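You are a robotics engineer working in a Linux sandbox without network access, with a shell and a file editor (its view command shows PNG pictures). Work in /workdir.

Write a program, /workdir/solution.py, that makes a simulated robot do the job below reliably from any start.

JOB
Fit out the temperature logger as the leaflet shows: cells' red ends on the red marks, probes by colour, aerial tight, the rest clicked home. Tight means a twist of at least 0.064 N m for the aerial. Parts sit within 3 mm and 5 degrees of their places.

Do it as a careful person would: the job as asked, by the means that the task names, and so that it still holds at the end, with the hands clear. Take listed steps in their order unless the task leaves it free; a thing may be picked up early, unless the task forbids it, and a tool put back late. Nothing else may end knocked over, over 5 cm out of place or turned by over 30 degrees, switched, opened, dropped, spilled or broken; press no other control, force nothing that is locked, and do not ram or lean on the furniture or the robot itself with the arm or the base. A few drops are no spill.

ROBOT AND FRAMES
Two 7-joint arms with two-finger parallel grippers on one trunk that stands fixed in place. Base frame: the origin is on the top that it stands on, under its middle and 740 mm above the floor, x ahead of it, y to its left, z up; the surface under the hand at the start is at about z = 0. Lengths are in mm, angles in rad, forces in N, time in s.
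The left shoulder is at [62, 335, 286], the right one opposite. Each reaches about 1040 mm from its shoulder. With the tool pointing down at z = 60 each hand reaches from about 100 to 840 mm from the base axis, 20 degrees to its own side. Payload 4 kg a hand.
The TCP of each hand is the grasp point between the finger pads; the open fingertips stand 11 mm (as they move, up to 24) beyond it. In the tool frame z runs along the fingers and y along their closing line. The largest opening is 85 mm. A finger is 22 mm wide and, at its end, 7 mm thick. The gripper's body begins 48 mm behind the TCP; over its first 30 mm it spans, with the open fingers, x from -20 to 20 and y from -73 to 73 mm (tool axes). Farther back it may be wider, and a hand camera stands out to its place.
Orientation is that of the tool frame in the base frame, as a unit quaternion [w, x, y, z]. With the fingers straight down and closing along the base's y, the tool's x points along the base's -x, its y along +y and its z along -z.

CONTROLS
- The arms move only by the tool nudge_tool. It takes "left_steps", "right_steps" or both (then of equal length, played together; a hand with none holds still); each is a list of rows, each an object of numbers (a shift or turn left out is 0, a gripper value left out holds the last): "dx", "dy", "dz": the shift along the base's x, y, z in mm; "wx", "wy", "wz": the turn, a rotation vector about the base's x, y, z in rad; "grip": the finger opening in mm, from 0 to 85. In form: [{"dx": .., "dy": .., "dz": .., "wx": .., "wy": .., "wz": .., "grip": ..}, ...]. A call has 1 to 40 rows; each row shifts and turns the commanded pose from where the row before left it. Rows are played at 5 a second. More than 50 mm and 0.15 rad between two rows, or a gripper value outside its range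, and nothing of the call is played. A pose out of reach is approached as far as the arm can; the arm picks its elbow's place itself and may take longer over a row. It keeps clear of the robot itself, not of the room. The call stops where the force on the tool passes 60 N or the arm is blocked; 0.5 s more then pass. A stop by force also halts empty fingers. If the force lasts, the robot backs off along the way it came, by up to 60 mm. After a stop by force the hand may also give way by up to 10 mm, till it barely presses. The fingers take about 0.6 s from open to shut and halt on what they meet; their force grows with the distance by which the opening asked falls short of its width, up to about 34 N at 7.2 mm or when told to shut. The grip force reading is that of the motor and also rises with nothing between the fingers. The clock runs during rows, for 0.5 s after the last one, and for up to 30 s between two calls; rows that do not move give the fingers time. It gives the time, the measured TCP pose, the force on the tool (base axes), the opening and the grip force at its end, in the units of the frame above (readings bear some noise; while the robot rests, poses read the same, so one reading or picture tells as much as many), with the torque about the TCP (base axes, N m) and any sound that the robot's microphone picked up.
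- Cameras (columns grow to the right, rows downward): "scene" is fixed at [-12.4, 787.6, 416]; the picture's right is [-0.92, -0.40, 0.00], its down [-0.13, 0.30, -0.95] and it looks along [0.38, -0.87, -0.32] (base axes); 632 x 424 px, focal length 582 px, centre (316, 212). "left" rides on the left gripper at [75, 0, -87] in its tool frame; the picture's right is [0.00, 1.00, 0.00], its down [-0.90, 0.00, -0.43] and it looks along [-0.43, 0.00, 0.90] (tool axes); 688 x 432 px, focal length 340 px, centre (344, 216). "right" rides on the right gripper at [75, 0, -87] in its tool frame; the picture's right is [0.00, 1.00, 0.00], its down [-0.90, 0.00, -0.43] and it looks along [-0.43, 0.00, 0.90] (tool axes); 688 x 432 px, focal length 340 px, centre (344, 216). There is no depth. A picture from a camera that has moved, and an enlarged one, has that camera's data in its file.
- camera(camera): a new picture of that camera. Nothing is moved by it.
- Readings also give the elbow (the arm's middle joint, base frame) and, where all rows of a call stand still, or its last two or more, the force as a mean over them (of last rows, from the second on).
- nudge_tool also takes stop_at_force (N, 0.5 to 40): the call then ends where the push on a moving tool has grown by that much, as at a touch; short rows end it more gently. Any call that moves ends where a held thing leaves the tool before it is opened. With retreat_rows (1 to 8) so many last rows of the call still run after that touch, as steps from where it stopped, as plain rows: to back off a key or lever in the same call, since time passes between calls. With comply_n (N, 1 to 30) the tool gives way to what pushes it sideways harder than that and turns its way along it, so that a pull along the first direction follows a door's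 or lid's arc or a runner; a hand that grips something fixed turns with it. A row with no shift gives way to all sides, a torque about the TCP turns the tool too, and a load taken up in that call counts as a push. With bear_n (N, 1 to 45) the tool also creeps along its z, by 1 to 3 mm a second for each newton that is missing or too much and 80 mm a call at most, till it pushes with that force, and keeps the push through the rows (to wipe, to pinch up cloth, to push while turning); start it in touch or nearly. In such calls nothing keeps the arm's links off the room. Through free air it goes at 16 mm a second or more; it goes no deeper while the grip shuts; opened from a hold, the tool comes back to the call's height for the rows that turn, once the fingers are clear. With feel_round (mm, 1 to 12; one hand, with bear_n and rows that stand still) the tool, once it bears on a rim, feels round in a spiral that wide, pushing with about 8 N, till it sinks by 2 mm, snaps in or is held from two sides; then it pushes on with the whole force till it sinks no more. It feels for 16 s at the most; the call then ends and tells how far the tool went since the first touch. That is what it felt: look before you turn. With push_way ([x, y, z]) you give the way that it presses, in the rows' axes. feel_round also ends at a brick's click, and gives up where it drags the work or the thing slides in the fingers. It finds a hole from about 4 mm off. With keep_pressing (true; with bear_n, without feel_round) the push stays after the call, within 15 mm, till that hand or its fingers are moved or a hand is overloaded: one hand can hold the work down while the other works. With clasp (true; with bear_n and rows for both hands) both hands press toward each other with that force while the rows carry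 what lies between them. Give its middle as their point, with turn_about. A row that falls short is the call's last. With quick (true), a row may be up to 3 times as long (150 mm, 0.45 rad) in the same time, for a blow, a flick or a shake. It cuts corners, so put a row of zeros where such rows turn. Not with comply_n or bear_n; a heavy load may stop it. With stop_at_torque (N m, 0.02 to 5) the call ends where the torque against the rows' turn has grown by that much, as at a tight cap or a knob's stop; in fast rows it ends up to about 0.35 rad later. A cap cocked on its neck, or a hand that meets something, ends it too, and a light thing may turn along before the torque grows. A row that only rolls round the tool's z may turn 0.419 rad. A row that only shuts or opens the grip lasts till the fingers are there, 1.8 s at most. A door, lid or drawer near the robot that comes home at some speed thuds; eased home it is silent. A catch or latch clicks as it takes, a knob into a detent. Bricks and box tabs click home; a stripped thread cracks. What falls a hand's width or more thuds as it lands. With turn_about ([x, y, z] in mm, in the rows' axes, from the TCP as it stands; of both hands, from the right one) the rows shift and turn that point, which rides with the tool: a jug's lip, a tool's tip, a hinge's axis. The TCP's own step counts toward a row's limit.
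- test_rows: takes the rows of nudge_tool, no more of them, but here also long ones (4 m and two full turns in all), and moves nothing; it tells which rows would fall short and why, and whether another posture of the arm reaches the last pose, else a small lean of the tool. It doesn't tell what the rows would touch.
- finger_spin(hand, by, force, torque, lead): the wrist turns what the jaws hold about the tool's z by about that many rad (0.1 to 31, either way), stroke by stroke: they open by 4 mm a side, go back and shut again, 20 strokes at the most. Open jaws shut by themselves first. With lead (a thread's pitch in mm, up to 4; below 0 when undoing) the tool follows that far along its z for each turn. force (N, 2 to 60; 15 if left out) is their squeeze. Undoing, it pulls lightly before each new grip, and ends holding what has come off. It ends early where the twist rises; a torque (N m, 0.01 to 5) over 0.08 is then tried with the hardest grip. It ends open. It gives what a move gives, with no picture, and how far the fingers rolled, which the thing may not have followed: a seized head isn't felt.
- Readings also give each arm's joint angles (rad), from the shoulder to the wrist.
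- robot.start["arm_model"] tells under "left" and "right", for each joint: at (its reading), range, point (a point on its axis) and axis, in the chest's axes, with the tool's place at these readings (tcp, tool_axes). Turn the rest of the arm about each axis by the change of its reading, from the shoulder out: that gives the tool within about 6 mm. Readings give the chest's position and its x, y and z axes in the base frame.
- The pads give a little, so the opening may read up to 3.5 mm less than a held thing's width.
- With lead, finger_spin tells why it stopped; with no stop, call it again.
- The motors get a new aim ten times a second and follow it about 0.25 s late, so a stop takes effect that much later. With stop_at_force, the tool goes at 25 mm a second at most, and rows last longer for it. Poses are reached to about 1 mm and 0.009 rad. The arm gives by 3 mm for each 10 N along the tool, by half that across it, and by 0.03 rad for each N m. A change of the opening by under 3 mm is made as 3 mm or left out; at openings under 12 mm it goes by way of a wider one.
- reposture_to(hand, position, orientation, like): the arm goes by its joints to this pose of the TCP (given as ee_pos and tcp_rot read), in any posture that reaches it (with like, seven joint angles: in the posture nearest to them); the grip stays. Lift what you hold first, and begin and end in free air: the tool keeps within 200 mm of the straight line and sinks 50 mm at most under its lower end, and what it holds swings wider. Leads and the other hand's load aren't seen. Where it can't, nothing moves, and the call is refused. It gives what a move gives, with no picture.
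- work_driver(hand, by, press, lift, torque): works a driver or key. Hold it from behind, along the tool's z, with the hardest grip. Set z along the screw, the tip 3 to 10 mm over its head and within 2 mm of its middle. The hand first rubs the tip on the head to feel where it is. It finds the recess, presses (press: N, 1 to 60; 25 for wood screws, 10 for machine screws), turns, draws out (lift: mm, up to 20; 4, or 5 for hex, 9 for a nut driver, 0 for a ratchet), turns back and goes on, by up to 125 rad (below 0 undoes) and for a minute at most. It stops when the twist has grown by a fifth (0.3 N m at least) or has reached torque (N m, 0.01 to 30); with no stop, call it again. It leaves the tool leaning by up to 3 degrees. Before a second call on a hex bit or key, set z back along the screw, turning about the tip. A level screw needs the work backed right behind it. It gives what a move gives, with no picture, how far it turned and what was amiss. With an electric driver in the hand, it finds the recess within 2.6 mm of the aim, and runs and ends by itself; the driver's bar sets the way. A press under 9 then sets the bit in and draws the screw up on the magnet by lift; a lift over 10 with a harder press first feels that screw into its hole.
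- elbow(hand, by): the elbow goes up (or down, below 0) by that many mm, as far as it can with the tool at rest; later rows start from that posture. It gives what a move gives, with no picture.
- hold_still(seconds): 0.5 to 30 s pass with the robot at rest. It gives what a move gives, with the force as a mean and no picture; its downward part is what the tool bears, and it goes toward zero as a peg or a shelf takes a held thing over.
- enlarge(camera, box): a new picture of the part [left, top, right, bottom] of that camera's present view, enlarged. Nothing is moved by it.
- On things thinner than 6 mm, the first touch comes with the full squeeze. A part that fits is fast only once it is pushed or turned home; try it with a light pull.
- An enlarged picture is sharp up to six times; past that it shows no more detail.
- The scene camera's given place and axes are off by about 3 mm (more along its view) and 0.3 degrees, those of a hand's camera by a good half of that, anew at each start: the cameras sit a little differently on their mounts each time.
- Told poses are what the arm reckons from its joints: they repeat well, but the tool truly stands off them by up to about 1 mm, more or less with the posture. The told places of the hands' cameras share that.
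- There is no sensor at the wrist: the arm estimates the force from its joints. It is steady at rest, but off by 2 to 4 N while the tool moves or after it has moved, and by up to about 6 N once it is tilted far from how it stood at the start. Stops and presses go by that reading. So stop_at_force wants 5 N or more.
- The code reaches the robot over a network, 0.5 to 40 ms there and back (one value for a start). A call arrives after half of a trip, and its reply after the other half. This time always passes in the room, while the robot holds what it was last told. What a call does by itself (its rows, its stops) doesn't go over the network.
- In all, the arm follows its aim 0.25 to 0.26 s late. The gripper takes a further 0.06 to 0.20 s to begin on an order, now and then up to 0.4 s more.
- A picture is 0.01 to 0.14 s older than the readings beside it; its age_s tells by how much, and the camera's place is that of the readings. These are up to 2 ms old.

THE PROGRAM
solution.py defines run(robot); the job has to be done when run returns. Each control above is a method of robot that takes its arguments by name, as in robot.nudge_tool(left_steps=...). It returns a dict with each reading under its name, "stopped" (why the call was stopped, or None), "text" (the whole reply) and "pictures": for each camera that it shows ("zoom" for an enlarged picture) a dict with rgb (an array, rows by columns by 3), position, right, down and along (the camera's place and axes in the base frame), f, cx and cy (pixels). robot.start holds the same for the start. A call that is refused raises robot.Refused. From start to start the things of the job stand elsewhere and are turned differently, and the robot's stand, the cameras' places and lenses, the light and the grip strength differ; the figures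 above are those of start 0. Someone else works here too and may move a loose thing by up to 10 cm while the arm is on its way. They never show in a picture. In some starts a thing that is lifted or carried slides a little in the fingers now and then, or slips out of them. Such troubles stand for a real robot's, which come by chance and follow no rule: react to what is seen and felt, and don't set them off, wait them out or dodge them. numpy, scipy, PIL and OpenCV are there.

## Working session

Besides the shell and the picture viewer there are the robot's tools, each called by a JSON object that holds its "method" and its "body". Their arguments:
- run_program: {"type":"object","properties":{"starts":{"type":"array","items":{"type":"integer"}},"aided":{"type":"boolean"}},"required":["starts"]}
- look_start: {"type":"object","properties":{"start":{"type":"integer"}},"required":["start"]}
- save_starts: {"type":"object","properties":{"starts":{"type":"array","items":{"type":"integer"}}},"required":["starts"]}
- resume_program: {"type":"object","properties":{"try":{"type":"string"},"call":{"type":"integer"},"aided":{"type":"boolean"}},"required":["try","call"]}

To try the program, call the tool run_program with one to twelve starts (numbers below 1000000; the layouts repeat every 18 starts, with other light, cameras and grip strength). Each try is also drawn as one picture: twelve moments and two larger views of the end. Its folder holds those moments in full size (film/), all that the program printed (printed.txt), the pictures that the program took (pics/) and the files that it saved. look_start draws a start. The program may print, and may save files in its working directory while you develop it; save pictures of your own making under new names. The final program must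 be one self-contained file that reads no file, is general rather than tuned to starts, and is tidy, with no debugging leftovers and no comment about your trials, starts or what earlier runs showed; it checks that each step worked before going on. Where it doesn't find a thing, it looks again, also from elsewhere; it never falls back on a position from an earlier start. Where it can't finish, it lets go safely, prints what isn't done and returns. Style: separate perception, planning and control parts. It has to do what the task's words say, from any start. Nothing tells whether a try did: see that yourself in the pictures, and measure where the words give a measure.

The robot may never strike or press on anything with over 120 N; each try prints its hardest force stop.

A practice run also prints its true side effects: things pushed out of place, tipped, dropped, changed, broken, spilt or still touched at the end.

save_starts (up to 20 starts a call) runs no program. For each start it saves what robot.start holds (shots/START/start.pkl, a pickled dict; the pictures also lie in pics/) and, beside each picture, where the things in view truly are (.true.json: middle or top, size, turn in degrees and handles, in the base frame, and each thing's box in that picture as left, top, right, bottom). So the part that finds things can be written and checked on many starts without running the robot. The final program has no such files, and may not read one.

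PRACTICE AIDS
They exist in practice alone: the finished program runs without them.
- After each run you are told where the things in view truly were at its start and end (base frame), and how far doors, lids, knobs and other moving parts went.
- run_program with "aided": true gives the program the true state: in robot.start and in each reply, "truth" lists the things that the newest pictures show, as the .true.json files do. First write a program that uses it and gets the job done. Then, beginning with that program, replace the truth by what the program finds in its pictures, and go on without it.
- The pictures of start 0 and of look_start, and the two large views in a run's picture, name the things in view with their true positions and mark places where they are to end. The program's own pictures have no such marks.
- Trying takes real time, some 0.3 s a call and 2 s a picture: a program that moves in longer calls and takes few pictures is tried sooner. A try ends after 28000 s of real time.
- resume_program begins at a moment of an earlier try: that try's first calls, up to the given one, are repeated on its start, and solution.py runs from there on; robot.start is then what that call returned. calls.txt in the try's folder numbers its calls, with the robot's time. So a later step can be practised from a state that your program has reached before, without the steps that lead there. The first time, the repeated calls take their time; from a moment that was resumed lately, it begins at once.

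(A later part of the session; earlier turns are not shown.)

```bash
cd /workdir && sed -n 1,330p src/e_control.py
```

```text
# =====================================================================================
# Control
# =====================================================================================

PRESS_FORCE = 33


class Setback(Exception):
    """A step went wrong in a way that a fresh look and another try may mend."""


class Link:
    """The robot, with its latest readings and a count of the clicks that it has heard."""

    def __init__(self, robot):
        self.robot, self.readings, self.clicks = robot, dict(robot.start), 0

    def call(self, name, **arguments):
        try:
            reply = getattr(self.robot, name)(**arguments)
        except self.robot.Refused as refusal:
            raise Setback(f"{name} was refused: {refusal}") from refusal
        self.readings.update(reply)
        self.clicks += any(sound in str(reply.get("heard")) for sound in ("snap", "click"))
        heard(name, arguments, reply)  # DEV
        return reply


@dataclass
class Load:
    """A part in the fingers: its pose in the tool frame, its width there, and the pose it came from.

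    Once it has slid by an unknown amount, the sag is how much lower it may hang.
    """
    part: Thing
    grasp: np.ndarray
    width: float
    origin: np.ndarray
    sag: float = 0.0


class Arm:
    """The moves of one arm, with its gripper and its camera."""

    OPEN, HIGH, GIVE = 85.0, 380.0, 0.3

    def __init__(self, link, side):
        self.link, self.side, self.camera, self.load = link, side, Camera(), None
        start = link.readings
        self.planner = Planner(side, start["arm_model"][side], np.array(start["chest position"]))
        self.first_view = View(start["pictures"][side], self.camera, self.pose, self.gap)

    def reading(self, name):
        return self.link.readings[f"{self.side}_{name}"]

    @property
    def pose(self):
        w, x, y, z = self.reading("tcp_rot")
        return frame(Rotation.from_quat([x, y, z, w]).as_matrix(), self.reading("ee_pos"))

    @property
    def gap(self):
        return float(np.clip(self.reading("finger_gap"), 0, self.OPEN))

    def cloud(self, *gaps):
        """Points on the hand and on what it holds, in the tool frame."""
        clouds = [HAND_BODY.cloud] + [fingers(round(gap)).cloud for gap in (self.gap, *gaps) if gap is not None]
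        if self.load:
            part = carry(self.load.grasp, self.load.part.kind.cloud)
            clouds += [part - sag * self.pose[2, :3] for sag in {0, self.load.sag}]
        return np.concatenate(clouds)

    def rows(self, path, step=45.0, turn_step=0.14):
        """The rows that lead from where the tool stands through some poses."""
        rows = []
        for before, after in itertools.pairwise([self.pose, *path]):
            change = np.append(after[:3, 3] - before[:3, 3], rotvec(after @ inverse(before)))
            count = max(1, math.ceil(distance(before, after) / step), math.ceil(turn_between(before, after) / turn_step))
            rows += [dict(zip(("dx", "dy", "dz", "wx", "wy", "wz"), (change / count).tolist())) for _ in range(count)]
        return rows

    def play(self, rows, **options):
        """Plays rows, makes sure that the load is still there, and tells why they stopped, if they did."""
        for first in range(0, len(rows), 40):
            stopped = self.link.call("nudge_tool", **{f"{self.side}_steps": rows[first:first + 40]}, **options)["stopped"]
            self.check_load()
            if stopped:
                return stopped
        return None

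    def check_load(self):
        """Notices a load that has gone, or that has slid until the fingers hold a thinner piece of it."""
        load = self.load
        if load and self.gap < 2:
            self.load, load.part.last_place = None, self.pose[:3, 3]
            raise Setback(f"the {load.part.name} slipped out of the fingers")
        if load and not load.sag and self.gap < 0.75 * load.width:
            self.distrust_load()

    def distrust_load(self):
        self.load.sag = 45.0
        raise Setback(f"the {self.load.part.name} has slid in the fingers")

    def follow(self, path, step=45.0, gap=None):
        """Goes through poses in free air; empty fingers may take a new opening."""
        rows, goal = self.rows(path, step) + [{}, {}], path[-1]
        if gap is not None and not self.load:
            rows[0]["grip"] = float(gap)
        stopped = self.play(rows)
        if not stopped and 4 < distance(self.pose, goal) < 20:
            stopped = self.play(self.rows([goal], 10) + [{}, {}])
        if stopped or distance(self.pose, goal) > 6 or turn_between(self.pose, goal) > 0.06:
            note("short", self.side, stopped, self.pose, goal, self.reading("joint angles"))  # DEV
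            self.planner.shunned.append(goal)
            raise Setback(f"the {self.side} arm did not get where it was sent")

    def reaches(self, path):
        """Whether the robot itself finds every pose of a way within reach."""
        rows = self.rows(path[::-1 - len(path) // 38][::-1], 1000, 3)
        reply = self.link.call("test_rows", **{f"{self.side}_steps": rows})
        return "fall short" not in reply["text"]

    def can_tour(self, relief, poses):
        return self.planner.can_tour(relief, self.reading("joint angles"), [self.pose, *poses], self.cloud(self.OPEN))

    def reposture(self, goal):
        """Goes by the joints, high over the table, into the usual posture over a goal."""
        self.follow([shifted(self.pose, Z * max(0, self.HIGH - self.pose[2, 3]))])
        over = shifted(goal, Z * max(0, self.HIGH - goal[2, 3]))
        self.link.call("reposture_to", hand=self.side, position=over[:3, 3].tolist(),
                       orientation=np.roll(Rotation.from_matrix(over[:3, :3]).as_quat(), 1).tolist(),
                       like=self.planner.kinematics.posture(over)[0].tolist())
        self.check_load()

    def travel(self, relief, goal, gap=None):
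        """Goes up, across and down to a pose; the fingers go to their new opening on the way across."""
        for goes_first in (self.planner.station(400, 250), self.planner.in_the_open(goal), None):
            way = self.planner.way(relief, self.reading("joint angles"), self.pose, goal, self.cloud(gap))
            if way and self.reaches(way + [goal]):
                break
            note("no way", self.side, bool(way), goal, self.reading("joint angles"))  # DEV
            if goes_first is None:
                self.planner.shunned.append(goal)
                raise Setback(f"the {self.side} arm has no way to its goal")
            self.reposture(goes_first)
        if distance(self.pose, way[0]) > 2:
            self.follow(way[:1], 25)
        self.follow(way[1:], 20 if self.load else 45, gap)
        if distance(self.pose, goal) > 2:
            self.follow([goal], 20)

    def settle(self, goal, tolerance=0.4):
        """Closes in on a pose that is near by, unless the tool already bears on something."""
        for _ in range(5):
            there = distance(self.pose, goal) < tolerance and turn_between(self.pose, goal) < 0.008
            if there or self.reading("contact_force")[2] > 9:
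                break
            self.follow([goal], 8)

    def feel_to(self, goal, force=7.0):
        """Goes toward a pose until something is touched, and tells how far it then is."""
        for _ in range(3):
            before = self.pose
            stopped = self.play(self.rows([goal], 2.5) + [{}], stop_at_force=force)
            if not stopped or distance(before, self.pose) < 1.5:
                break
        return distance(self.pose, goal)

    def push_down(self, force, rows=8, **options):
        """Bears down with a force, takes the push off again, and tells how the push ended."""
        stopped = self.play([{} for _ in range(rows)], bear_n=force, push_way=[0, 0, -1], **options)
        note("bore", self.pose, self.reading("contact_force"))  # DEV
        self.play([{"dz": self.GIVE * max(0.0, self.reading("contact_force")[2] - 2)}, {}, {}])
        return str(stopped)

    def feel_in(self, force):
        """Feels round on a rim for the hole, pushes in, and tells whether it found one."""
        return "sank" in self.push_down(force, 3, feel_round=3)

    def grip(self, gap):
        if gap > 0:
            self.load = None
        self.play([{"grip": float(gap)}, {}, {}])

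    def held(self):
        return self.load and Thing(self.load.part.name, self.load.part.kind, self.pose @ self.load.grasp)

    def look(self, target=None, width=None):
        """A view of the hand's camera, enlarged so that it spans a width round the target."""
        if target is None:
            picture = self.link.call("camera", camera=self.side)["pictures"][self.side]
        else:
            view = self.first_view
            size = np.array(view.rgb.shape[1::-1])
            target = carry(view.tool @ inverse(self.pose), target)
            half = np.clip(width * view.scale(target) / size[0], 1 / 6, 0.99) * size / 2
            middle = np.clip(view.project(target), half, size - half)
            box = np.append(middle - half, middle + half).round().astype(int).tolist()
            picture = self.link.call("enlarge", camera=self.side, box=box)["pictures"]["zoom"]
        return View(picture, self.camera, self.pose, self.gap, self.held())


class Job:
    """Fits the parts one after the other, and checks each."""

    ATTEMPTS = 12
    SURVEYS = ([(320, 40), (320, 280), (320, 520)], [(400, 0), (380, 200), (300, 420)])

    def __init__(self, robot):
        self.link, self.scene = Link(robot), Scene()
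        self.arms = {side: Arm(self.link, side) for side in ("right", "left")}
        self.planners = [arm.planner for arm in self.arms.values()]
        self.arm = self.arms["left"]
        self.surveys = itertools.cycle(self.SURVEYS)
        self.presses = collections.Counter()
        self.lookouts = collections.defaultdict(list)
        self.missed_at, self.distrusted = {}, set()

    # ----- getting about

    def relief(self, *without):
        if self.scene.leaflet.pose is None:
            return Relief([self.scene.stand, Thing("unknown", UNKNOWN, np.eye(4))])
        return Relief(self.scene.obstacles(*without))

    def park(self):
        """Takes the working arm out of the way."""
        home = self.arm.planner.station(320, 520)
        if distance(self.arm.pose, home) > 10:
            self.arm.travel(self.relief(), home, Arm.OPEN)
        return True

    def use(self, side):
        """Makes one arm the working one."""
        if self.arm.side != side:
            self.park()
            self.arm = self.arms[side]
        return self.arm

    def use_nearer(self, place):
        return self.use("left" if place[1] > 70 else "right" if place[1] < -70 else self.arm.side)

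    # ----- looking

    def survey(self):
        """Views of the whole table from both arms."""
        views, stations, relief = [], next(self.surveys), self.relief()
        for side in self.arms:
            arm, taken = self.use(side), []
            for station in stations:
                arm.travel(relief, arm.planner.station(*station), Arm.OPEN)
                taken.append(arm.look())
            arm.camera.balance(taken)
            views += taken
        return views

    def look_at(self, target, height, width, tried=(), switch_cost=2.5):
        """Views of a place from three sides, by the working arm unless the other sees it much better."""
        relief, options = self.relief(), []
        for arm in sorted(self.arms.values(), key=lambda arm: arm is not self.arm):
            extra = 0 if arm is self.arm else switch_cost
            if all(cost > extra for cost, _, _ in options):
                options += [(cost + extra, arm, poses)
                            for cost, poses in arm.planner.lookouts(relief, arm.pose, target, height, tried)]
        if not options:
            raise Setback("there is no place to look from")
        options = [(arm, poses) for _, arm, poses in sorted(options, key=lambda option: option[0])]
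        arm, poses = next(((arm, poses) for arm, poses in options[:6] if arm.can_tour(relief, poses)), options[0])
        self.use(arm.side)
        views = []
        for pose in poses:
            arm.travel(relief, pose, Arm.OPEN)
            views.append(arm.look(target, width))
        return views

    def calibrate(self, side):
        arm, views = self.use(side), []
        for _ in range(4):
            views += self.look_at(self.scene.case.pose[:3, 3], 250, 420, [view.tool for view in views], math.inf)
            if len(views) > 3 and self.scene.calibrate(arm.camera, views[-6:]):
                return
        raise Setback("the case doesn't look as it should")

    def take_stock(self):
        """Finds the case, the leaflet, the boards and the parts."""
        scene, views = self.scene, self.survey()
        if not (scene.find(scene.case, views) and scene.find(scene.leaflet, views)):
            raise Setback("the case and the leaflet are not both to be seen")
        for side in ("left", "right"):
            self.calibrate(side)
        for thing in scene.loose():
            if DARK not in thing.kind.keys[0]:
                scene.find(thing, views)
        for board in scene.boards:
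            if board.pose is not None:
                self.look_round(board.middle)
        return True

    def look_round(self, place, tried=()):
        """Checks all that is round a place, and searches there for things that are missing."""
        self.use_nearer(place)
        views = self.look_at(place * (1, 1, 0), 340, 620, tried)
        self.scene.review(views)
        for thing in self.scene.loose():
            if thing.pose is None:
                self.scene.find(thing, views, place, 190, 0.8)
        return views

    def look_closely(self, thing):
        """Measures a thing, from a new side, and checks what lies near it; tells whether it is there."""
        scene, radius, tried = self.scene, thing.kind.radius, self.lookouts[thing][-2:]
        on_case = distance(thing.pose, scene.case.pose) < 130
        if not on_case:
            self.use_nearer(thing.middle)
        views = self.look_at(thing.middle, 160 + 1.4 * radius, 3.2 * radius + 90, tried)
        self.lookouts[thing].append(views[0].tool)
        if on_case and not scene.track(scene.case, views):
            self.find_case()
            views = self.look_at(thing.middle, 160 + 1.4 * radius, 3.2 * radius + 90, tried)
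        if thing.fast and scene.track(thing, views) or scene.find(thing, views, thing.middle, 60):
            scene.review(views, thing)
            thing.doubtful = False
            return True
        scene.phantoms.append(Thing("phantom", thing.kind, thing.pose))
        scene.lose(thing)
        return False

    def examine(self, thing):
```

```bash
cd /workdir && sed -n 331,600p src/e_control.py
```

```text
        """Makes sure of a thing's pose; if it isn't where it was, looks round there, then everywhere."""
        scene = self.scene
        if thing.pose is not None and self.look_closely(thing):
            return
        scene.phantoms.clear()
        place, sides = thing.last_place, []
        for wide in (False, False, True, True):
            if wide:
                views = self.survey()
                scene.review(views)
                scene.find(thing, views, proof=0.6)
            elif place is not None:
                sides.append(self.look_round(place, sides)[0].tool)
            if thing.pose is not None and self.look_closely(thing):
                scene.phantoms.clear()
                return
        raise Setback(f"the {thing.name} is not to be seen")

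    def find_case(self):
        """Makes sure of the case's pose, wherever it has gone."""
        scene, tried = self.scene, []
        for _ in range(2):
            views = self.look_at(scene.case.pose[:3, 3], 330, 620, tried)
            tried.append(views[0].tool)
            if scene.track(scene.case, views) or scene.find(scene.case, views):
                return views
        if not scene.find(scene.case, self.survey()):
            raise Setback("the case is not to be seen")
        return self.look_at(scene.case.pose[:3, 3], 330, 620)

    # ----- handling

    def check_part(self, part):
        """A last look at a part from just over it. One that is twice measured alike counts as there."""
        view = self.arm.look(part.middle, 3 * part.kind.radius + 40)
        if not self.scene.track(part, [view], leeway((3, 3, 0.1), (0.002, 0.002, 0.02)), 0.7):
            before, self.missed_at[part] = self.missed_at.get(part), part.pose
            if before is None or mismatch(part.kind, before, part.pose) > 5:
                raise Setback(f"the {part.name} is no longer where it was")

    def pick(self, part, move):
        arm, kind, relief = self.use(move.side), part.kind, self.relief()
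        planned, tool = part.pose, move.pick.tool
        grasp = inverse(tool) @ planned
        tips = carry(tool, Z * tip_reach(move.width))
        height = max(30, carry(planned, kind.corners)[:, 2].max() + 14 - tips[2])
        hover = shifted(tool, tool[:3, 2] * height / tool[2, 2])
        hover = shifted(hover, Z * max(0, 10 - relief.room(carry(hover, arm.cloud(move.pick.gap)), 6)))
        arm.travel(relief, hover, move.pick.gap)
        self.check_part(part)
        tool = kind.nearest_twin(part.pose, planned) @ inverse(grasp)
        above = shifted(tool, way_out(tool) * height)
        if distance(arm.pose, above) > 8:
            arm.travel(relief, above)
        arm.settle(above, 0.6)
        if arm.feel_to(shifted(tool, way_out(tool) * 2)) > 3:
            arm.follow([above], 10)
            raise Setback(f"something is in the way of the fingers at the {part.name}")
        arm.feel_to(tool)
        note("pick at", part, inverse(tool) @ arm.pose, arm.reading("contact_force"))  # DEV
        arm.grip(0)
        note("gripped", arm.gap, move.width)  # DEV
        if not move.width - 4 < arm.gap < move.width + 2.5:
            arm.grip(move.pick.gap)
            arm.follow([above], 10)
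            raise Setback(f"the fingers did not close on the {part.name} as they should")
        arm.load = Load(part, squared(inverse(arm.pose) @ tool, grasp, kind), move.width, tool @ grasp)
        self.scene.lose(part)
        self.presses[part], self.lookouts[part] = 0, []
        arm.follow([shifted(arm.pose, Z * 22)], 6)

    def put_down(self, hold):
        arm, load = self.arm, self.arm.load
        if not is_over(arm.pose, hold.tool):
            over = shifted(hold.tool, Z * (20 + load.sag))
            arm.travel(self.relief(), over)
            arm.settle(over, 0.8)
        arm.feel_to(shifted(hold.tool, -Z), 5)
        self.scene.place(load.part, arm.pose @ load.grasp)
        arm.grip(hold.gap)

    def put_for(self, goals, like):
        load = self.arm.load
        return best_put(self.arm.planner, self.relief(), load.part.kind, load.grasp, load.width, goals, like)

    def let_go(self):
        """Puts what a hand still holds back where it came from, or else on the bare table."""
        for arm in self.arms.values():
            if arm.load:
                load = self.use(arm.side).load
                back = Hold(load.origin @ inverse(load.grasp), load.width + PLAYS[-1][0], 0)
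                spots = itertools.chain(*parking_poses(self.relief(), load.part.kind))
                if is_over(arm.pose, back.tool):
                    self.put_down(back)
                else:
                    home = None if load.sag else self.put_for([load.origin], back.tool)
                    self.put_down(home or self.put_for(spots, arm.pose) or back)

    def aim(self):
        """Measures the part in the fingers and the case under it; tells whether the case is there."""
        arm, scene, load = self.arm, self.scene, self.arm.load
        held = arm.held()
        views = [arm.look(), arm.look((held.middle + scene.seat(load.part)[:3, 3]) / 2, 3 * held.kind.radius + 30)]
        if not scene.regauge(held, views) and load.part not in self.distrusted:
            self.distrusted.add(load.part)
            arm.distrust_load()
        load.grasp = inverse(arm.pose) @ held.pose
        for view in views:
            view.hand[1:] = [held]
        return scene.track(scene.case, views, leeway((5, 5, 0.3), (0.001, 0.001, 0.05)), 0.8)

    def deliver(self, put):
        """Takes the load to its seat; if it has slid, or the case has moved, or it misses, aims anew."""
        arm, load = self.arm, self.arm.load
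        part, kind = load.part, load.part.kind
        for _ in range(4):
            hover = shifted(put.tool, Z * (kind.handling.depth + 16))
            arm.travel(self.relief(), hover)
            aimed = self.aim()
            if not aimed:
                self.find_case()
                self.use(arm.side)
            seat = self.scene.seat(part)
            tool = kind.nearest_twin(seat, put.tool @ load.grasp) @ inverse(load.grasp)
            note("aim", inverse(put.tool) @ tool)  # DEV
            if distance(tool, put.tool) > 3.5 or turn_between(tool, put.tool) > 0.05:
                put = self.put_for([seat], tool)
                if put is None:
                    break
                aimed = aimed and distance(put.tool, tool) < 2 and distance(hover, tool) < kind.handling.depth + 28
            if aimed and self.insert(tool):
                part.pose = seat
                return arm.grip(put.gap)
        raise Setback(f"the {part.name} could not be brought into its seat")

    def insert(self, tool):
        """Lowers the load and pushes or screws it home; tells whether it may be let go there."""
        arm, part = self.arm, self.arm.load.part
        handling = part.kind.handling
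        arm.settle(shifted(tool, Z * (handling.depth + 8)), 1.0)
        arm.settle(shifted(tool, Z * (handling.depth + 2.5)), 0.3)
        clicks = self.link.clicks
        on_rim = arm.feel_to(tool, 5) > handling.entry
        note("touch", arm.pose[:3, 3] - tool[:3, 3], arm.reading("contact_force"))  # DEV
        if on_rim:
            on_rim = not arm.feel_in(handling.force)
            note("felt", arm.pose[:3, 3] - tool[:3, 3], arm.reading("contact_force"), self.link.clicks - clicks)  # DEV
        if part.kind is AERIAL:
            entered = not on_rim and arm.pose[2, 3] - tool[2, 3] > 1.5
            if entered:
                part.pose = self.scene.seat(part)
                part.fast = self.screw_down(tool)
        else:
            if self.link.clicks == clicks:
                arm.push_down(handling.force)
                note("pushed", arm.pose[:3, 3] - tool[:3, 3], arm.reading("contact_force"), self.link.clicks - clicks)  # DEV
            if self.link.clicks == clicks and distance(arm.pose, tool) > 3:
                arm.feel_in(handling.force)
                note("felt", arm.pose[:3, 3] - tool[:3, 3], arm.reading("contact_force"), self.link.clicks - clicks)  # DEV
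            part.fast = self.link.clicks > clicks
            entered = part.fast or arm.pose[2, 3] - tool[2, 3] < 0.6 * handling.depth
        if not entered:
            arm.follow([shifted(arm.pose, Z * 20)], 5)
        return entered

    def screw_down(self, tool):
        """Turns the aerial between the fingers, down to a tool pose, and tells whether it ends tight."""
        arm = self.arm
        arm.grip(25)
        for rise, torque in ((3, 0.12), (0, 0.12), (0, 0.12), (0, 0.08)):
            arm.feel_to(shifted(arm.pose, Z * min(0, tool[2, 3] + rise - arm.pose[2, 3])), 5)
            reply = self.link.call("finger_spin", hand=arm.side, by=31, force=20, torque=torque, lead=1.0)
            note("spin", reply["stopped"], reply.get("fingers rolled"), arm.pose[2, 3] - tool[2, 3], arm.gap)  # DEV
            if reply["stopped"]:
                break
        return "twist" in str(reply["stopped"])

    def drive_home(self, part):
        """Presses a part that stands in its seat home with the fingertips, or screws it down."""
        self.presses[part] += 1
        standing = shifted(self.scene.seat(part), Z * self.scene.misfit(part)[1])
        choice = best_press(self.planners, self.relief(part), part.kind, standing)
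        if choice is None:
            raise Setback(f"there is no room for the fingers over the {part.name}")
        arm, hold = self.use(choice[0]), choice[1]
        over = shifted(hold.tool, Z * (15 if hold.gap == 0 else part.kind.corners[:, 2].max()))
        arm.travel(self.relief(), over, hold.gap)
        arm.settle(over)
        if part.kind is AERIAL:
            arm.feel_to(hold.tool)
            part.fast = self.screw_down(shifted(hold.tool, self.scene.seat(part)[:3, 3] - standing[:3, 3]))
        else:
            arm.feel_to(shifted(hold.tool, -Z * 4), 5)
            arm.push_down(PRESS_FORCE)
            note("pressed", part, arm.pose[:3, 3] - hold.tool[:3, 3])  # DEV
            part.fast = True
        arm.follow([over], 10)

    # ----- the job

    def fit_step(self, part):
        """Looks at a part and does the next thing that it needs; tells whether it is fitted."""
        scene = self.scene
        for other in scene.loose():
            if other.doubtful and other is not part:
                with contextlib.suppress(Setback):
                    self.examine(other)
                other.doubtful = False
        self.examine(part)
        sideways, upward, turn = scene.misfit(part)
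        note("misfit", part.name, sideways, upward, turn, part.fast)  # DEV
        if part.fast and sideways < 3 and upward < 2.5 and turn < 0.08:
            part.fitted, part.pose = True, scene.seat(part)
        elif sideways < 3.5 and turn < 0.2 and upward < part.kind.handling.depth and (
                self.presses[part] < 2 or part.kind is AERIAL and upward < 5):
            self.drive_home(part)
        else:
            move = next_move(self.planners, self.relief(part), part, scene.seat(part))
            if move is None:
                raise Setback(f"there is no room to take hold of the {part.name}")
            note("move", part.name, move)  # DEV
            self.pick(part, move)
            if np.allclose(move.goal, scene.seat(part)):
                self.deliver(move.put)
            else:
                self.put_down(move.put)
        return part.fitted

    def inspect(self):
        """Looks the logger over; a part that doesn't show in its seat counts as not fitted."""
        scene, views = self.scene, self.find_case()
        for part in scene.parts:
            shown = scene.showing(part, views)
            if shown and not scene.track(part, shown, leeway((1, 1, 1), (0.01, 0.01, 0.01)), 0.8):
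                part.fitted = False
        return True

    def persist(self, step):
        """Repeats a step until it is done, and tells whether it is."""
        for _ in range(self.ATTEMPTS):
            try:
                self.let_go()
                if step():
                    return True
            except Setback as setback:
                print(f"Setback: {setback}.")
        return False

    def fit_all(self):
        """Fits the parts that are not yet fitted, in their order; stops at one that can't be."""
        return all(part.fitted or self.persist(functools.partial(self.fit_step, part)) for part in self.scene.parts)

    def run(self):
        if self.persist(self.take_stock) and self.fit_all() and self.persist(self.inspect):
            self.fit_all()
        self.persist(self.park)
        missing = [part.name for part in self.scene.parts if not part.fitted]
        print(f"Not fitted: {', '.join(missing)}." if missing else "All parts are fitted.")


def run(robot):
    Job(robot).run()
```

```bash
cd /workdir && sed -n 1,310p src/c_perception.py
```

```text
# =====================================================================================
# Perception
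# =====================================================================================

HUES = {RED: (357, 9, 14), ORANGE: (19, 8, 13), YELLOW: (42, 10, 15), GREEN: (138, 22, 32),
        TEAL: (189, 12, 20), PURPLE: (276, 22, 34)}


def likeness(pixels):
    """How well pixels fit each colour, from 0 to 1. The fourth channel is the light round about."""
    red, green, blue, around = np.moveaxis(pixels, -1, 0)
    hue, saturation, value = cv2.split(cv2.cvtColor(pixels[..., :3].copy(), cv2.COLOR_RGB2HSV))
    vivid = ramp(saturation * value / (value + 15), 0.33, 0.52)
    warmth = (red - blue) / (red + blue + 20) - 0.125 * np.log((value + 1) / 130)
    greenness = (green - 0.7 * red - 0.3 * blue) / (value + 20)
    relative = (value + 10) / (around + 10)
    like = np.empty((12, *value.shape), np.float32)
    for colour, (middle, inner, outer) in HUES.items():
        like[colour] = vivid * ramp(np.abs((hue - middle + 180) % 360 - 180), outer, inner)
    dark = np.maximum(ramp(value, 45, 25), ramp(relative, 0.75, 0.5) * ramp(value, 115, 75))
    like[DARK] = dark * (1 - like[RED:].max(0))
    like[WHITE] = like[PRINT] = ramp(relative, 0.85, 1.15) * (1 - vivid)
    like[SCREEN] = ramp(greenness, 0.02, 0.06) * (1 - vivid) * (1 - dark)
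    like[BEIGE] = ramp(warmth, 0.03, 0.09) * (1 - vivid) * (1 - like[SCREEN]) * (1 - dark)
    like[PLAIN] = 0.7 - 0.4 * vivid
    return like


class Camera:
    """What has been learnt about one hand's camera: its colour cast and its error of mounting."""

    def __init__(self):
        self.cast = np.ones(3, np.float32)
        self.error = np.eye(4)

    def balance(self, views):
        """Takes the middle colour of the table top for grey."""
        pixels = np.concatenate([view.rgb[:270:4, 120:560:4].reshape(-1, 3) for view in views])
        pixels = pixels[(pixels.mean(1) > 60) & (pixels.max(1) < 235)].astype(np.float32)
        if len(pixels):
            self.cast = np.median(pixels / pixels.mean(1, keepdims=True), axis=0)


class View:
    """One picture of a hand's camera, with the place of the camera, the fingers and their load."""

    def __init__(self, picture, camera, tool, gap, held=None):
        self.rgb, self.camera, self.focal = picture["rgb"], camera, picture["f"]
        self.centre = np.array([picture["cx"], picture["cy"]]) - 0.5
        self.told = frame(np.transpose([picture[k] for k in ("right", "down", "along")]),
                          picture["position"])
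        self.tool = tool
        self.hand = [Thing("fingers", fingers(round(gap)), tool)] + ([held] if held else [])

    @property
    def pose(self):
        return self.told @ self.camera.error

    def project(self, points):
        pose = self.pose
        local = (points - pose[:3, 3]) @ pose[:3, :3]
        return self.centre + self.focal * local[..., :2] / np.maximum(local[..., 2:], 1)

    def contains(self, places, margin=0):
        return np.all((places > margin) & (places < np.array(self.rgb.shape[1::-1]) - 1 - margin), -1)

    def scale(self, points):
        """Pixels to the millimetre at the points."""
        return self.focal / np.maximum((points - self.pose[:3, 3]) @ self.pose[:3, 2], 1)

    def pixels(self):
        colours = cv2.GaussianBlur(self.rgb / self.camera.cast, (0, 0), 0.6)
        small = cv2.resize(colours.max(2), None, fx=1 / 8, fy=1 / 8, interpolation=cv2.INTER_AREA)
        around = cv2.GaussianBlur(small, (0, 0), 25 * self.focal / max(self.told[2, 3], 150) / 8)
        return np.dstack([colours, cv2.resize(around, self.rgb.shape[1::-1])])

    def colours(self):
        half = cv2.resize(self.pixels, None, fx=0.5, fy=0.5, interpolation=cv2.INTER_AREA)
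        like, grey = likeness(half), half[..., :3].mean(2)
        lines = ramp(cv2.morphologyEx(grey, cv2.MORPH_BLACKHAT, disc(2)) / (grey + 30), 0.06, 0.15)
        like[PRINT] = ramp(cv2.GaussianBlur(lines, (0, 0), 6), 0.01, 0.07)
        glare = ramp(half[..., :3].min(2), 190, 230)
        return np.maximum(2 * like - 1, 0.8 * glare - 1).astype(np.float16)

    def shadow(self, solids, pose):
        """The part of the half-size picture that the solids cover."""
        mask = np.zeros(self.colours.shape[1:], np.uint8)
        for solid in solids:
            points = carry(pose, solid.corners if solid.radius < 100 else solid.wires(40))
            points = points[self.scale(points) < self.focal / 15]
            if len(points) > 2:
                corners = (self.project(points) / 2).round().astype(np.int32)
                cv2.fillConvexPoly(mask, cv2.convexHull(corners), 1)
        return cv2.dilate(mask, disc(2)) > 0

    def evidence(self, palette, others):
        """For each colour, a half-size map from -1 to 1 that leaves out what others account for."""
        screens = self.hand + [thing for thing in others if thing.kind in (LEAFLET, STAND)]
        unseen = np.any([self.shadow(thing.kind.solids, thing.pose) for thing in screens], axis=0)
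        maps = np.where(unseen, 0, self.colours[palette]).astype(np.float32)
        for colour, shown in zip(palette, maps):
            for thing in others:
                alike = [solid for solid in thing.kind.solids if colour in (solid.colour, PRINT)]
                taken = self.shadow(alike, thing.pose)
                if colour == DARK and thing.kind in SHADES:
                    taken |= self.shadow(SHADES[thing.kind], thing.pose)
                shown[taken] = np.minimum(shown[taken], -0.2)
            if colour == DARK:
                np.minimum(shown, 0.5, out=shown)
        maps[:, [0, -1]] = maps[:, :, [0, -1]] = 0
        return maps


class Search:
    """A rough search for one kind of thing, by where its colours show in several views."""

    def __init__(self, kind, views, others):
        self.kind, self.views = kind, views
        self.palette, self.codes = np.unique(kind.flecks[3], return_inverse=True)
        self.maps = [view.evidence(self.palette, others) for view in views]
        self.random = np.random.default_rng(0)

    @staticmethod
    def _cells(view, maps, points):
        places = (view.project(points) / 2 + 0.25).astype(np.int32)
        return np.clip(places[..., 1], 0, maps.shape[1] - 1), np.clip(places[..., 0], 0, maps.shape[2] - 1)

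    def score(self, poses):
        """The area over which each pose agrees with the pictures, less that where it doesn't."""
        if len(poses) > 300:
            return np.concatenate([self.score(poses[i:i + 300]) for i in range(0, len(poses), 300)])
        points, normals, areas, _ = self.kind.flecks
        turned_back = poses[:, :3, :3].transpose(0, 2, 1)
        places = points @ turned_back + poses[:, None, :3, 3]
        total = np.zeros(len(poses))
        for view, maps in zip(self.views, self.maps):
            eyes = (turned_back @ (view.pose[:3, 3] - poses[:, :3, 3])[..., None])[..., 0]
            facing = np.maximum(unit(eyes - self.kind.centre) @ normals.T, 0)
            total += (facing * maps[(self.codes, *self._cells(view, maps, places))]) @ areas
        return total - np.abs(total) * ramp(self._lowest(poses), -3, -15)

    def _lowest(self, poses):
        return (poses[:, 2, :3] @ self.kind.corners.T).min(1) + poses[:, 2, 3]

    def peaks(self, key, low, high):
        """The places between two corners where the key colours stand out in most views."""
        grain = max(np.median(np.ptp(solid.corners, axis=0)) / 3
                    for solid in self.kind.solids if solid.colour in key)
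        step = max(grain / 2, (high - low)[:2].max() / 250)
        grid = np.stack(np.meshgrid(*(np.arange(a, b, d) for a, b, d in zip(
            low, high, (step, step, 9))), indexing="ij"), -1)
        shown = np.array([maps[np.isin(self.palette, key)].max(0)[self._cells(view, maps, grid)]
                          for view, maps in zip(self.views, self.maps)])
        votes = np.maximum(shown, 0).sum(0) ** 2 / (1 + np.abs(shown).sum(0))
        near, far = (gaussian_filter(votes, (size / step, size / step, 0.7), mode="nearest")
                     for size in (grain, 3 * grain))
        votes = near - 0.8 * far
        best = votes.max(2)
        rows, columns = np.nonzero((best >= cv2.dilate(best, disc(3))) & (best > 0.02 * best.max()))
        order = np.argsort(-best[rows, columns])[:8 if DARK in key else 4]
        return [grid[i, j, votes[i, j].argmax()] for i, j in zip(rows[order], columns[order])]

    def guesses(self, key, place):
        """Every way of lying that puts the key colours on the place."""
        points, normals, areas, colours = self.kind.flecks
        poses = []
        for rest in self.kind.rests:
            weights = areas * np.isin(colours, key) * np.maximum(normals @ rest[2] + 0.5, 1e-6)
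            anchor = weights @ points / weights.sum()
            spun = self.kind.is_round and abs(rest[2, 2]) > 0.9
            count = 1 if spun else 24 if self.kind.level is None else 72
            for yaw in np.arange(count) * math.tau / count:
                rotation = rot(Z * yaw) @ rest
                poses.append(frame(rotation, place - rotation @ anchor))
        return poses

    def climb(self, poses, widths, tries):
        """Improves poses by trying small random changes of them."""
        freedom = np.array([1, 1, 1, 1, 1, 1] if self.kind.level is None else [1, 1, 0, 0, 0, 1])
        sizes = freedom * np.repeat([1, 1 / self.kind.radius], 3) * max(1, self.kind.radius / 60)
        for width in widths:
            changes = self.random.normal(size=(len(poses), tries, 6)) * sizes * width
            changes[:, 0] = 0
            trials = changed(np.repeat(poses, tries, 0), changes.reshape(-1, 6), self.kind.centre)
            order = np.argsort(-self.score(trials).reshape(-1, tries))[:, :tries // 8, None]
            poses = changed(poses, np.take_along_axis(changes, order, 1).mean(1), self.kind.centre)
        return poses

    def distinct(self, poses, count):
        """The best of the poses, no two of them alike."""
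        poses, chosen = poses[np.argsort(-self.score(poses))], []
        while len(poses) and len(chosen) < count:
            chosen.append(poses[0])
            poses = poses[mismatch(self.kind, poses[0], poses) > 0.35 * self.kind.radius]
        return np.array(chosen)

    def best(self, guesses, count):
        poses = np.array(guesses)
        if self.kind.level is None:
            poses[:, 2, 3] -= np.minimum(self._lowest(poses), 0)
        else:
            poses[:, 2, 3] = self.kind.level
        for share, widths, tries in ((8, (6, 4), 24), (2, (4, 3, 2, 1.5, 1), 40)):
            poses = self.climb(self.distinct(poses, share * count), widths, tries)
        return self.distinct(poses, count)


def changed(poses, changes, pivot):
    """Each pose after its change: a shift, and a turn about a point of its own frame."""
    after = poses.copy()
    after[:, :3, :3] = Rotation.from_rotvec(changes[:, 3:]).as_matrix() @ poses[:, :3, :3]
    after[:, :3, 3] += changes[:, :3] + (poses - after)[:, :3, :3] @ pivot
    return after


def mismatch(kind, pose, others):
    """About how far the points of a thing lie apart in two poses, its symmetry allowed for."""
    relative = inverse(pose) @ others
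    cosine = relative[..., 2, 2] if kind.is_round else np.max(
        [np.trace(relative @ twin, axis1=-2, axis2=-1) / 2 - 1 for twin in kind.twins], axis=0)
    apart = relative[..., :3, :] @ np.append(kind.centre, 1) - kind.centre
    return np.linalg.norm(apart, axis=-1) + 0.7 * kind.radius * np.arccos(np.clip(cosine, -1, 1))


def first_met(things, eye, points):
    """The distance and colour of what lies first on the lines from the eye through the points."""
    directions = unit(points - eye)
    reach, colour = np.full(len(points), np.inf), np.full(len(points), NOTHING)
    for thing in things:
        hit, met = thing.kind.cast(carry(inverse(thing.pose), eye), directions @ thing.pose[:3, :3])
        colour = np.where(hit < reach, met, colour)
        reach = np.minimum(hit, reach)
    return reach, colour


class Outline:
    """The edges that a thing in a given pose should show in a view."""

    def __init__(self, kind, pose, view, others):
        eye = view.pose[:3, 3]
        spacing = max(min(kind.radius / 22, 3), 2 / view.scale(carry(pose, kind.centre)))
        pieces = []
        for solid in kind.solids:
            points, edges = solid.outline(carry(inverse(pose), eye), spacing)
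            points, centre = carry(pose, points), carry(pose, solid.centre)
            outward = unit(np.cross(edges @ pose[:3, :3].T, points - eye))
            outward *= np.sign(np.einsum("ij,ij->i", outward, points - centre))[:, None]
            pieces.append((points, outward, np.full(len(points), solid.colour)))
        points, outward, inside = (np.concatenate(column) for column in zip(*pieces))
        framed = view.contains(view.project(points), 4)
        points, outward, inside = points[framed], outward[framed], inside[framed]
        probes = np.concatenate([points - 0.3 * outward, points + 0.6 * outward])
        own, own_colour = (v.reshape(2, -1) for v in first_met([Thing("", kind, pose)], eye, probes))
        others = [thing for thing in view.hand if thing.kind is not kind] + others
        met, colour = (v.reshape(2, -1) for v in first_met(others, eye, probes))
        reach = np.linalg.norm(points - eye, axis=1)
        outside = np.where(own[1] < met[1] + 2, own_colour[1],
                           np.where(colour[1] == inside, inside, NOTHING))
        in_sight = (own_colour[0] == inside) & (own[0] > reach - 5) & (met.min(0) > reach - 4)
        keep = in_sight & (outside != inside)
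        self.view, self.spacing = view, spacing
        self.length = spacing * (in_sight if kind.solids[0].glancing else keep).sum()
        self.points, self.outward = points[keep], outward[keep]
        self.inside, self.outside = inside[keep], outside[keep]

    def match(self, reach):
        """For each point the three best edges within the reach: how far outward, and how good."""
        if not len(self.points):
            return np.zeros((0, 3)), np.zeros((0, 3))
        view, index = self.view, np.arange(len(self.points))
        places = view.project(self.points)
        along = unit(view.project(self.points + np.cross(
            self.outward, unit(self.points - view.pose[:3, 3]))) - places)
        across = along[:, ::-1] * (1, -1)
        scale = np.einsum("ij,ij->i", view.project(self.points + self.outward) - places, across)
        across, scale = across * np.sign(scale)[:, None], np.maximum(np.abs(scale), 1e-3)
        half = math.ceil(reach * np.median(scale)) + 1
        steps = np.arange(-half - 3, half + 4)
        lines = (places[:, None] + steps[:, None] * across[:, None]).astype(np.float32)
        profile = sum(cv2.remap(view.pixels, lines + (side * along[:, None]).astype(np.float32), None,
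                                cv2.INTER_LINEAR, borderMode=cv2.BORDER_REPLICATE)
                      for side in (-1.5, 0, 1.5)) / 3
        slope = np.linalg.norm(profile[:, 4:-2, :3] - profile[:, 2:-4, :3], axis=2)
        contrast = slope / (profile[:, 3:-3, :3].mean(2) + 25)
        like = likeness(profile)
        inner = like[self.inside, index]
        outer = np.where((self.outside > PRINT)[:, None], like[self.outside, index],
                         np.where((self.inside == PLAIN)[:, None], 1, 1 - inner))
        quality = (contrast / (contrast + 0.15) * (0.1 + 0.9 * inner[:, :-6])
                   * (0.3 + 0.7 * outer[:, 6:]))
        padded = np.pad(slope, ((0, 0), (1, 1)), constant_values=1e6)
        quality *= (slope >= padded[:, :-2]) & (slope > padded[:, 2:])
        best, index = np.argsort(-quality, axis=1)[:, :3], index[:, None]
        before, at, after = (padded[index, best + k] for k in range(3))
        fine = np.clip((after - before) / np.maximum(4 * at - 2 * before - 2 * after, 1e-6), -0.5, 0.5)
        return (steps[3:-3][best] + fine) / scale[:, None], quality[index, best]


@dataclass
class Sighting:
    """A pose with its support: how well the edges in sight bear it out, and how long they are."""
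    pose: np.ndarray
    support: float
    length: float

    @property
```

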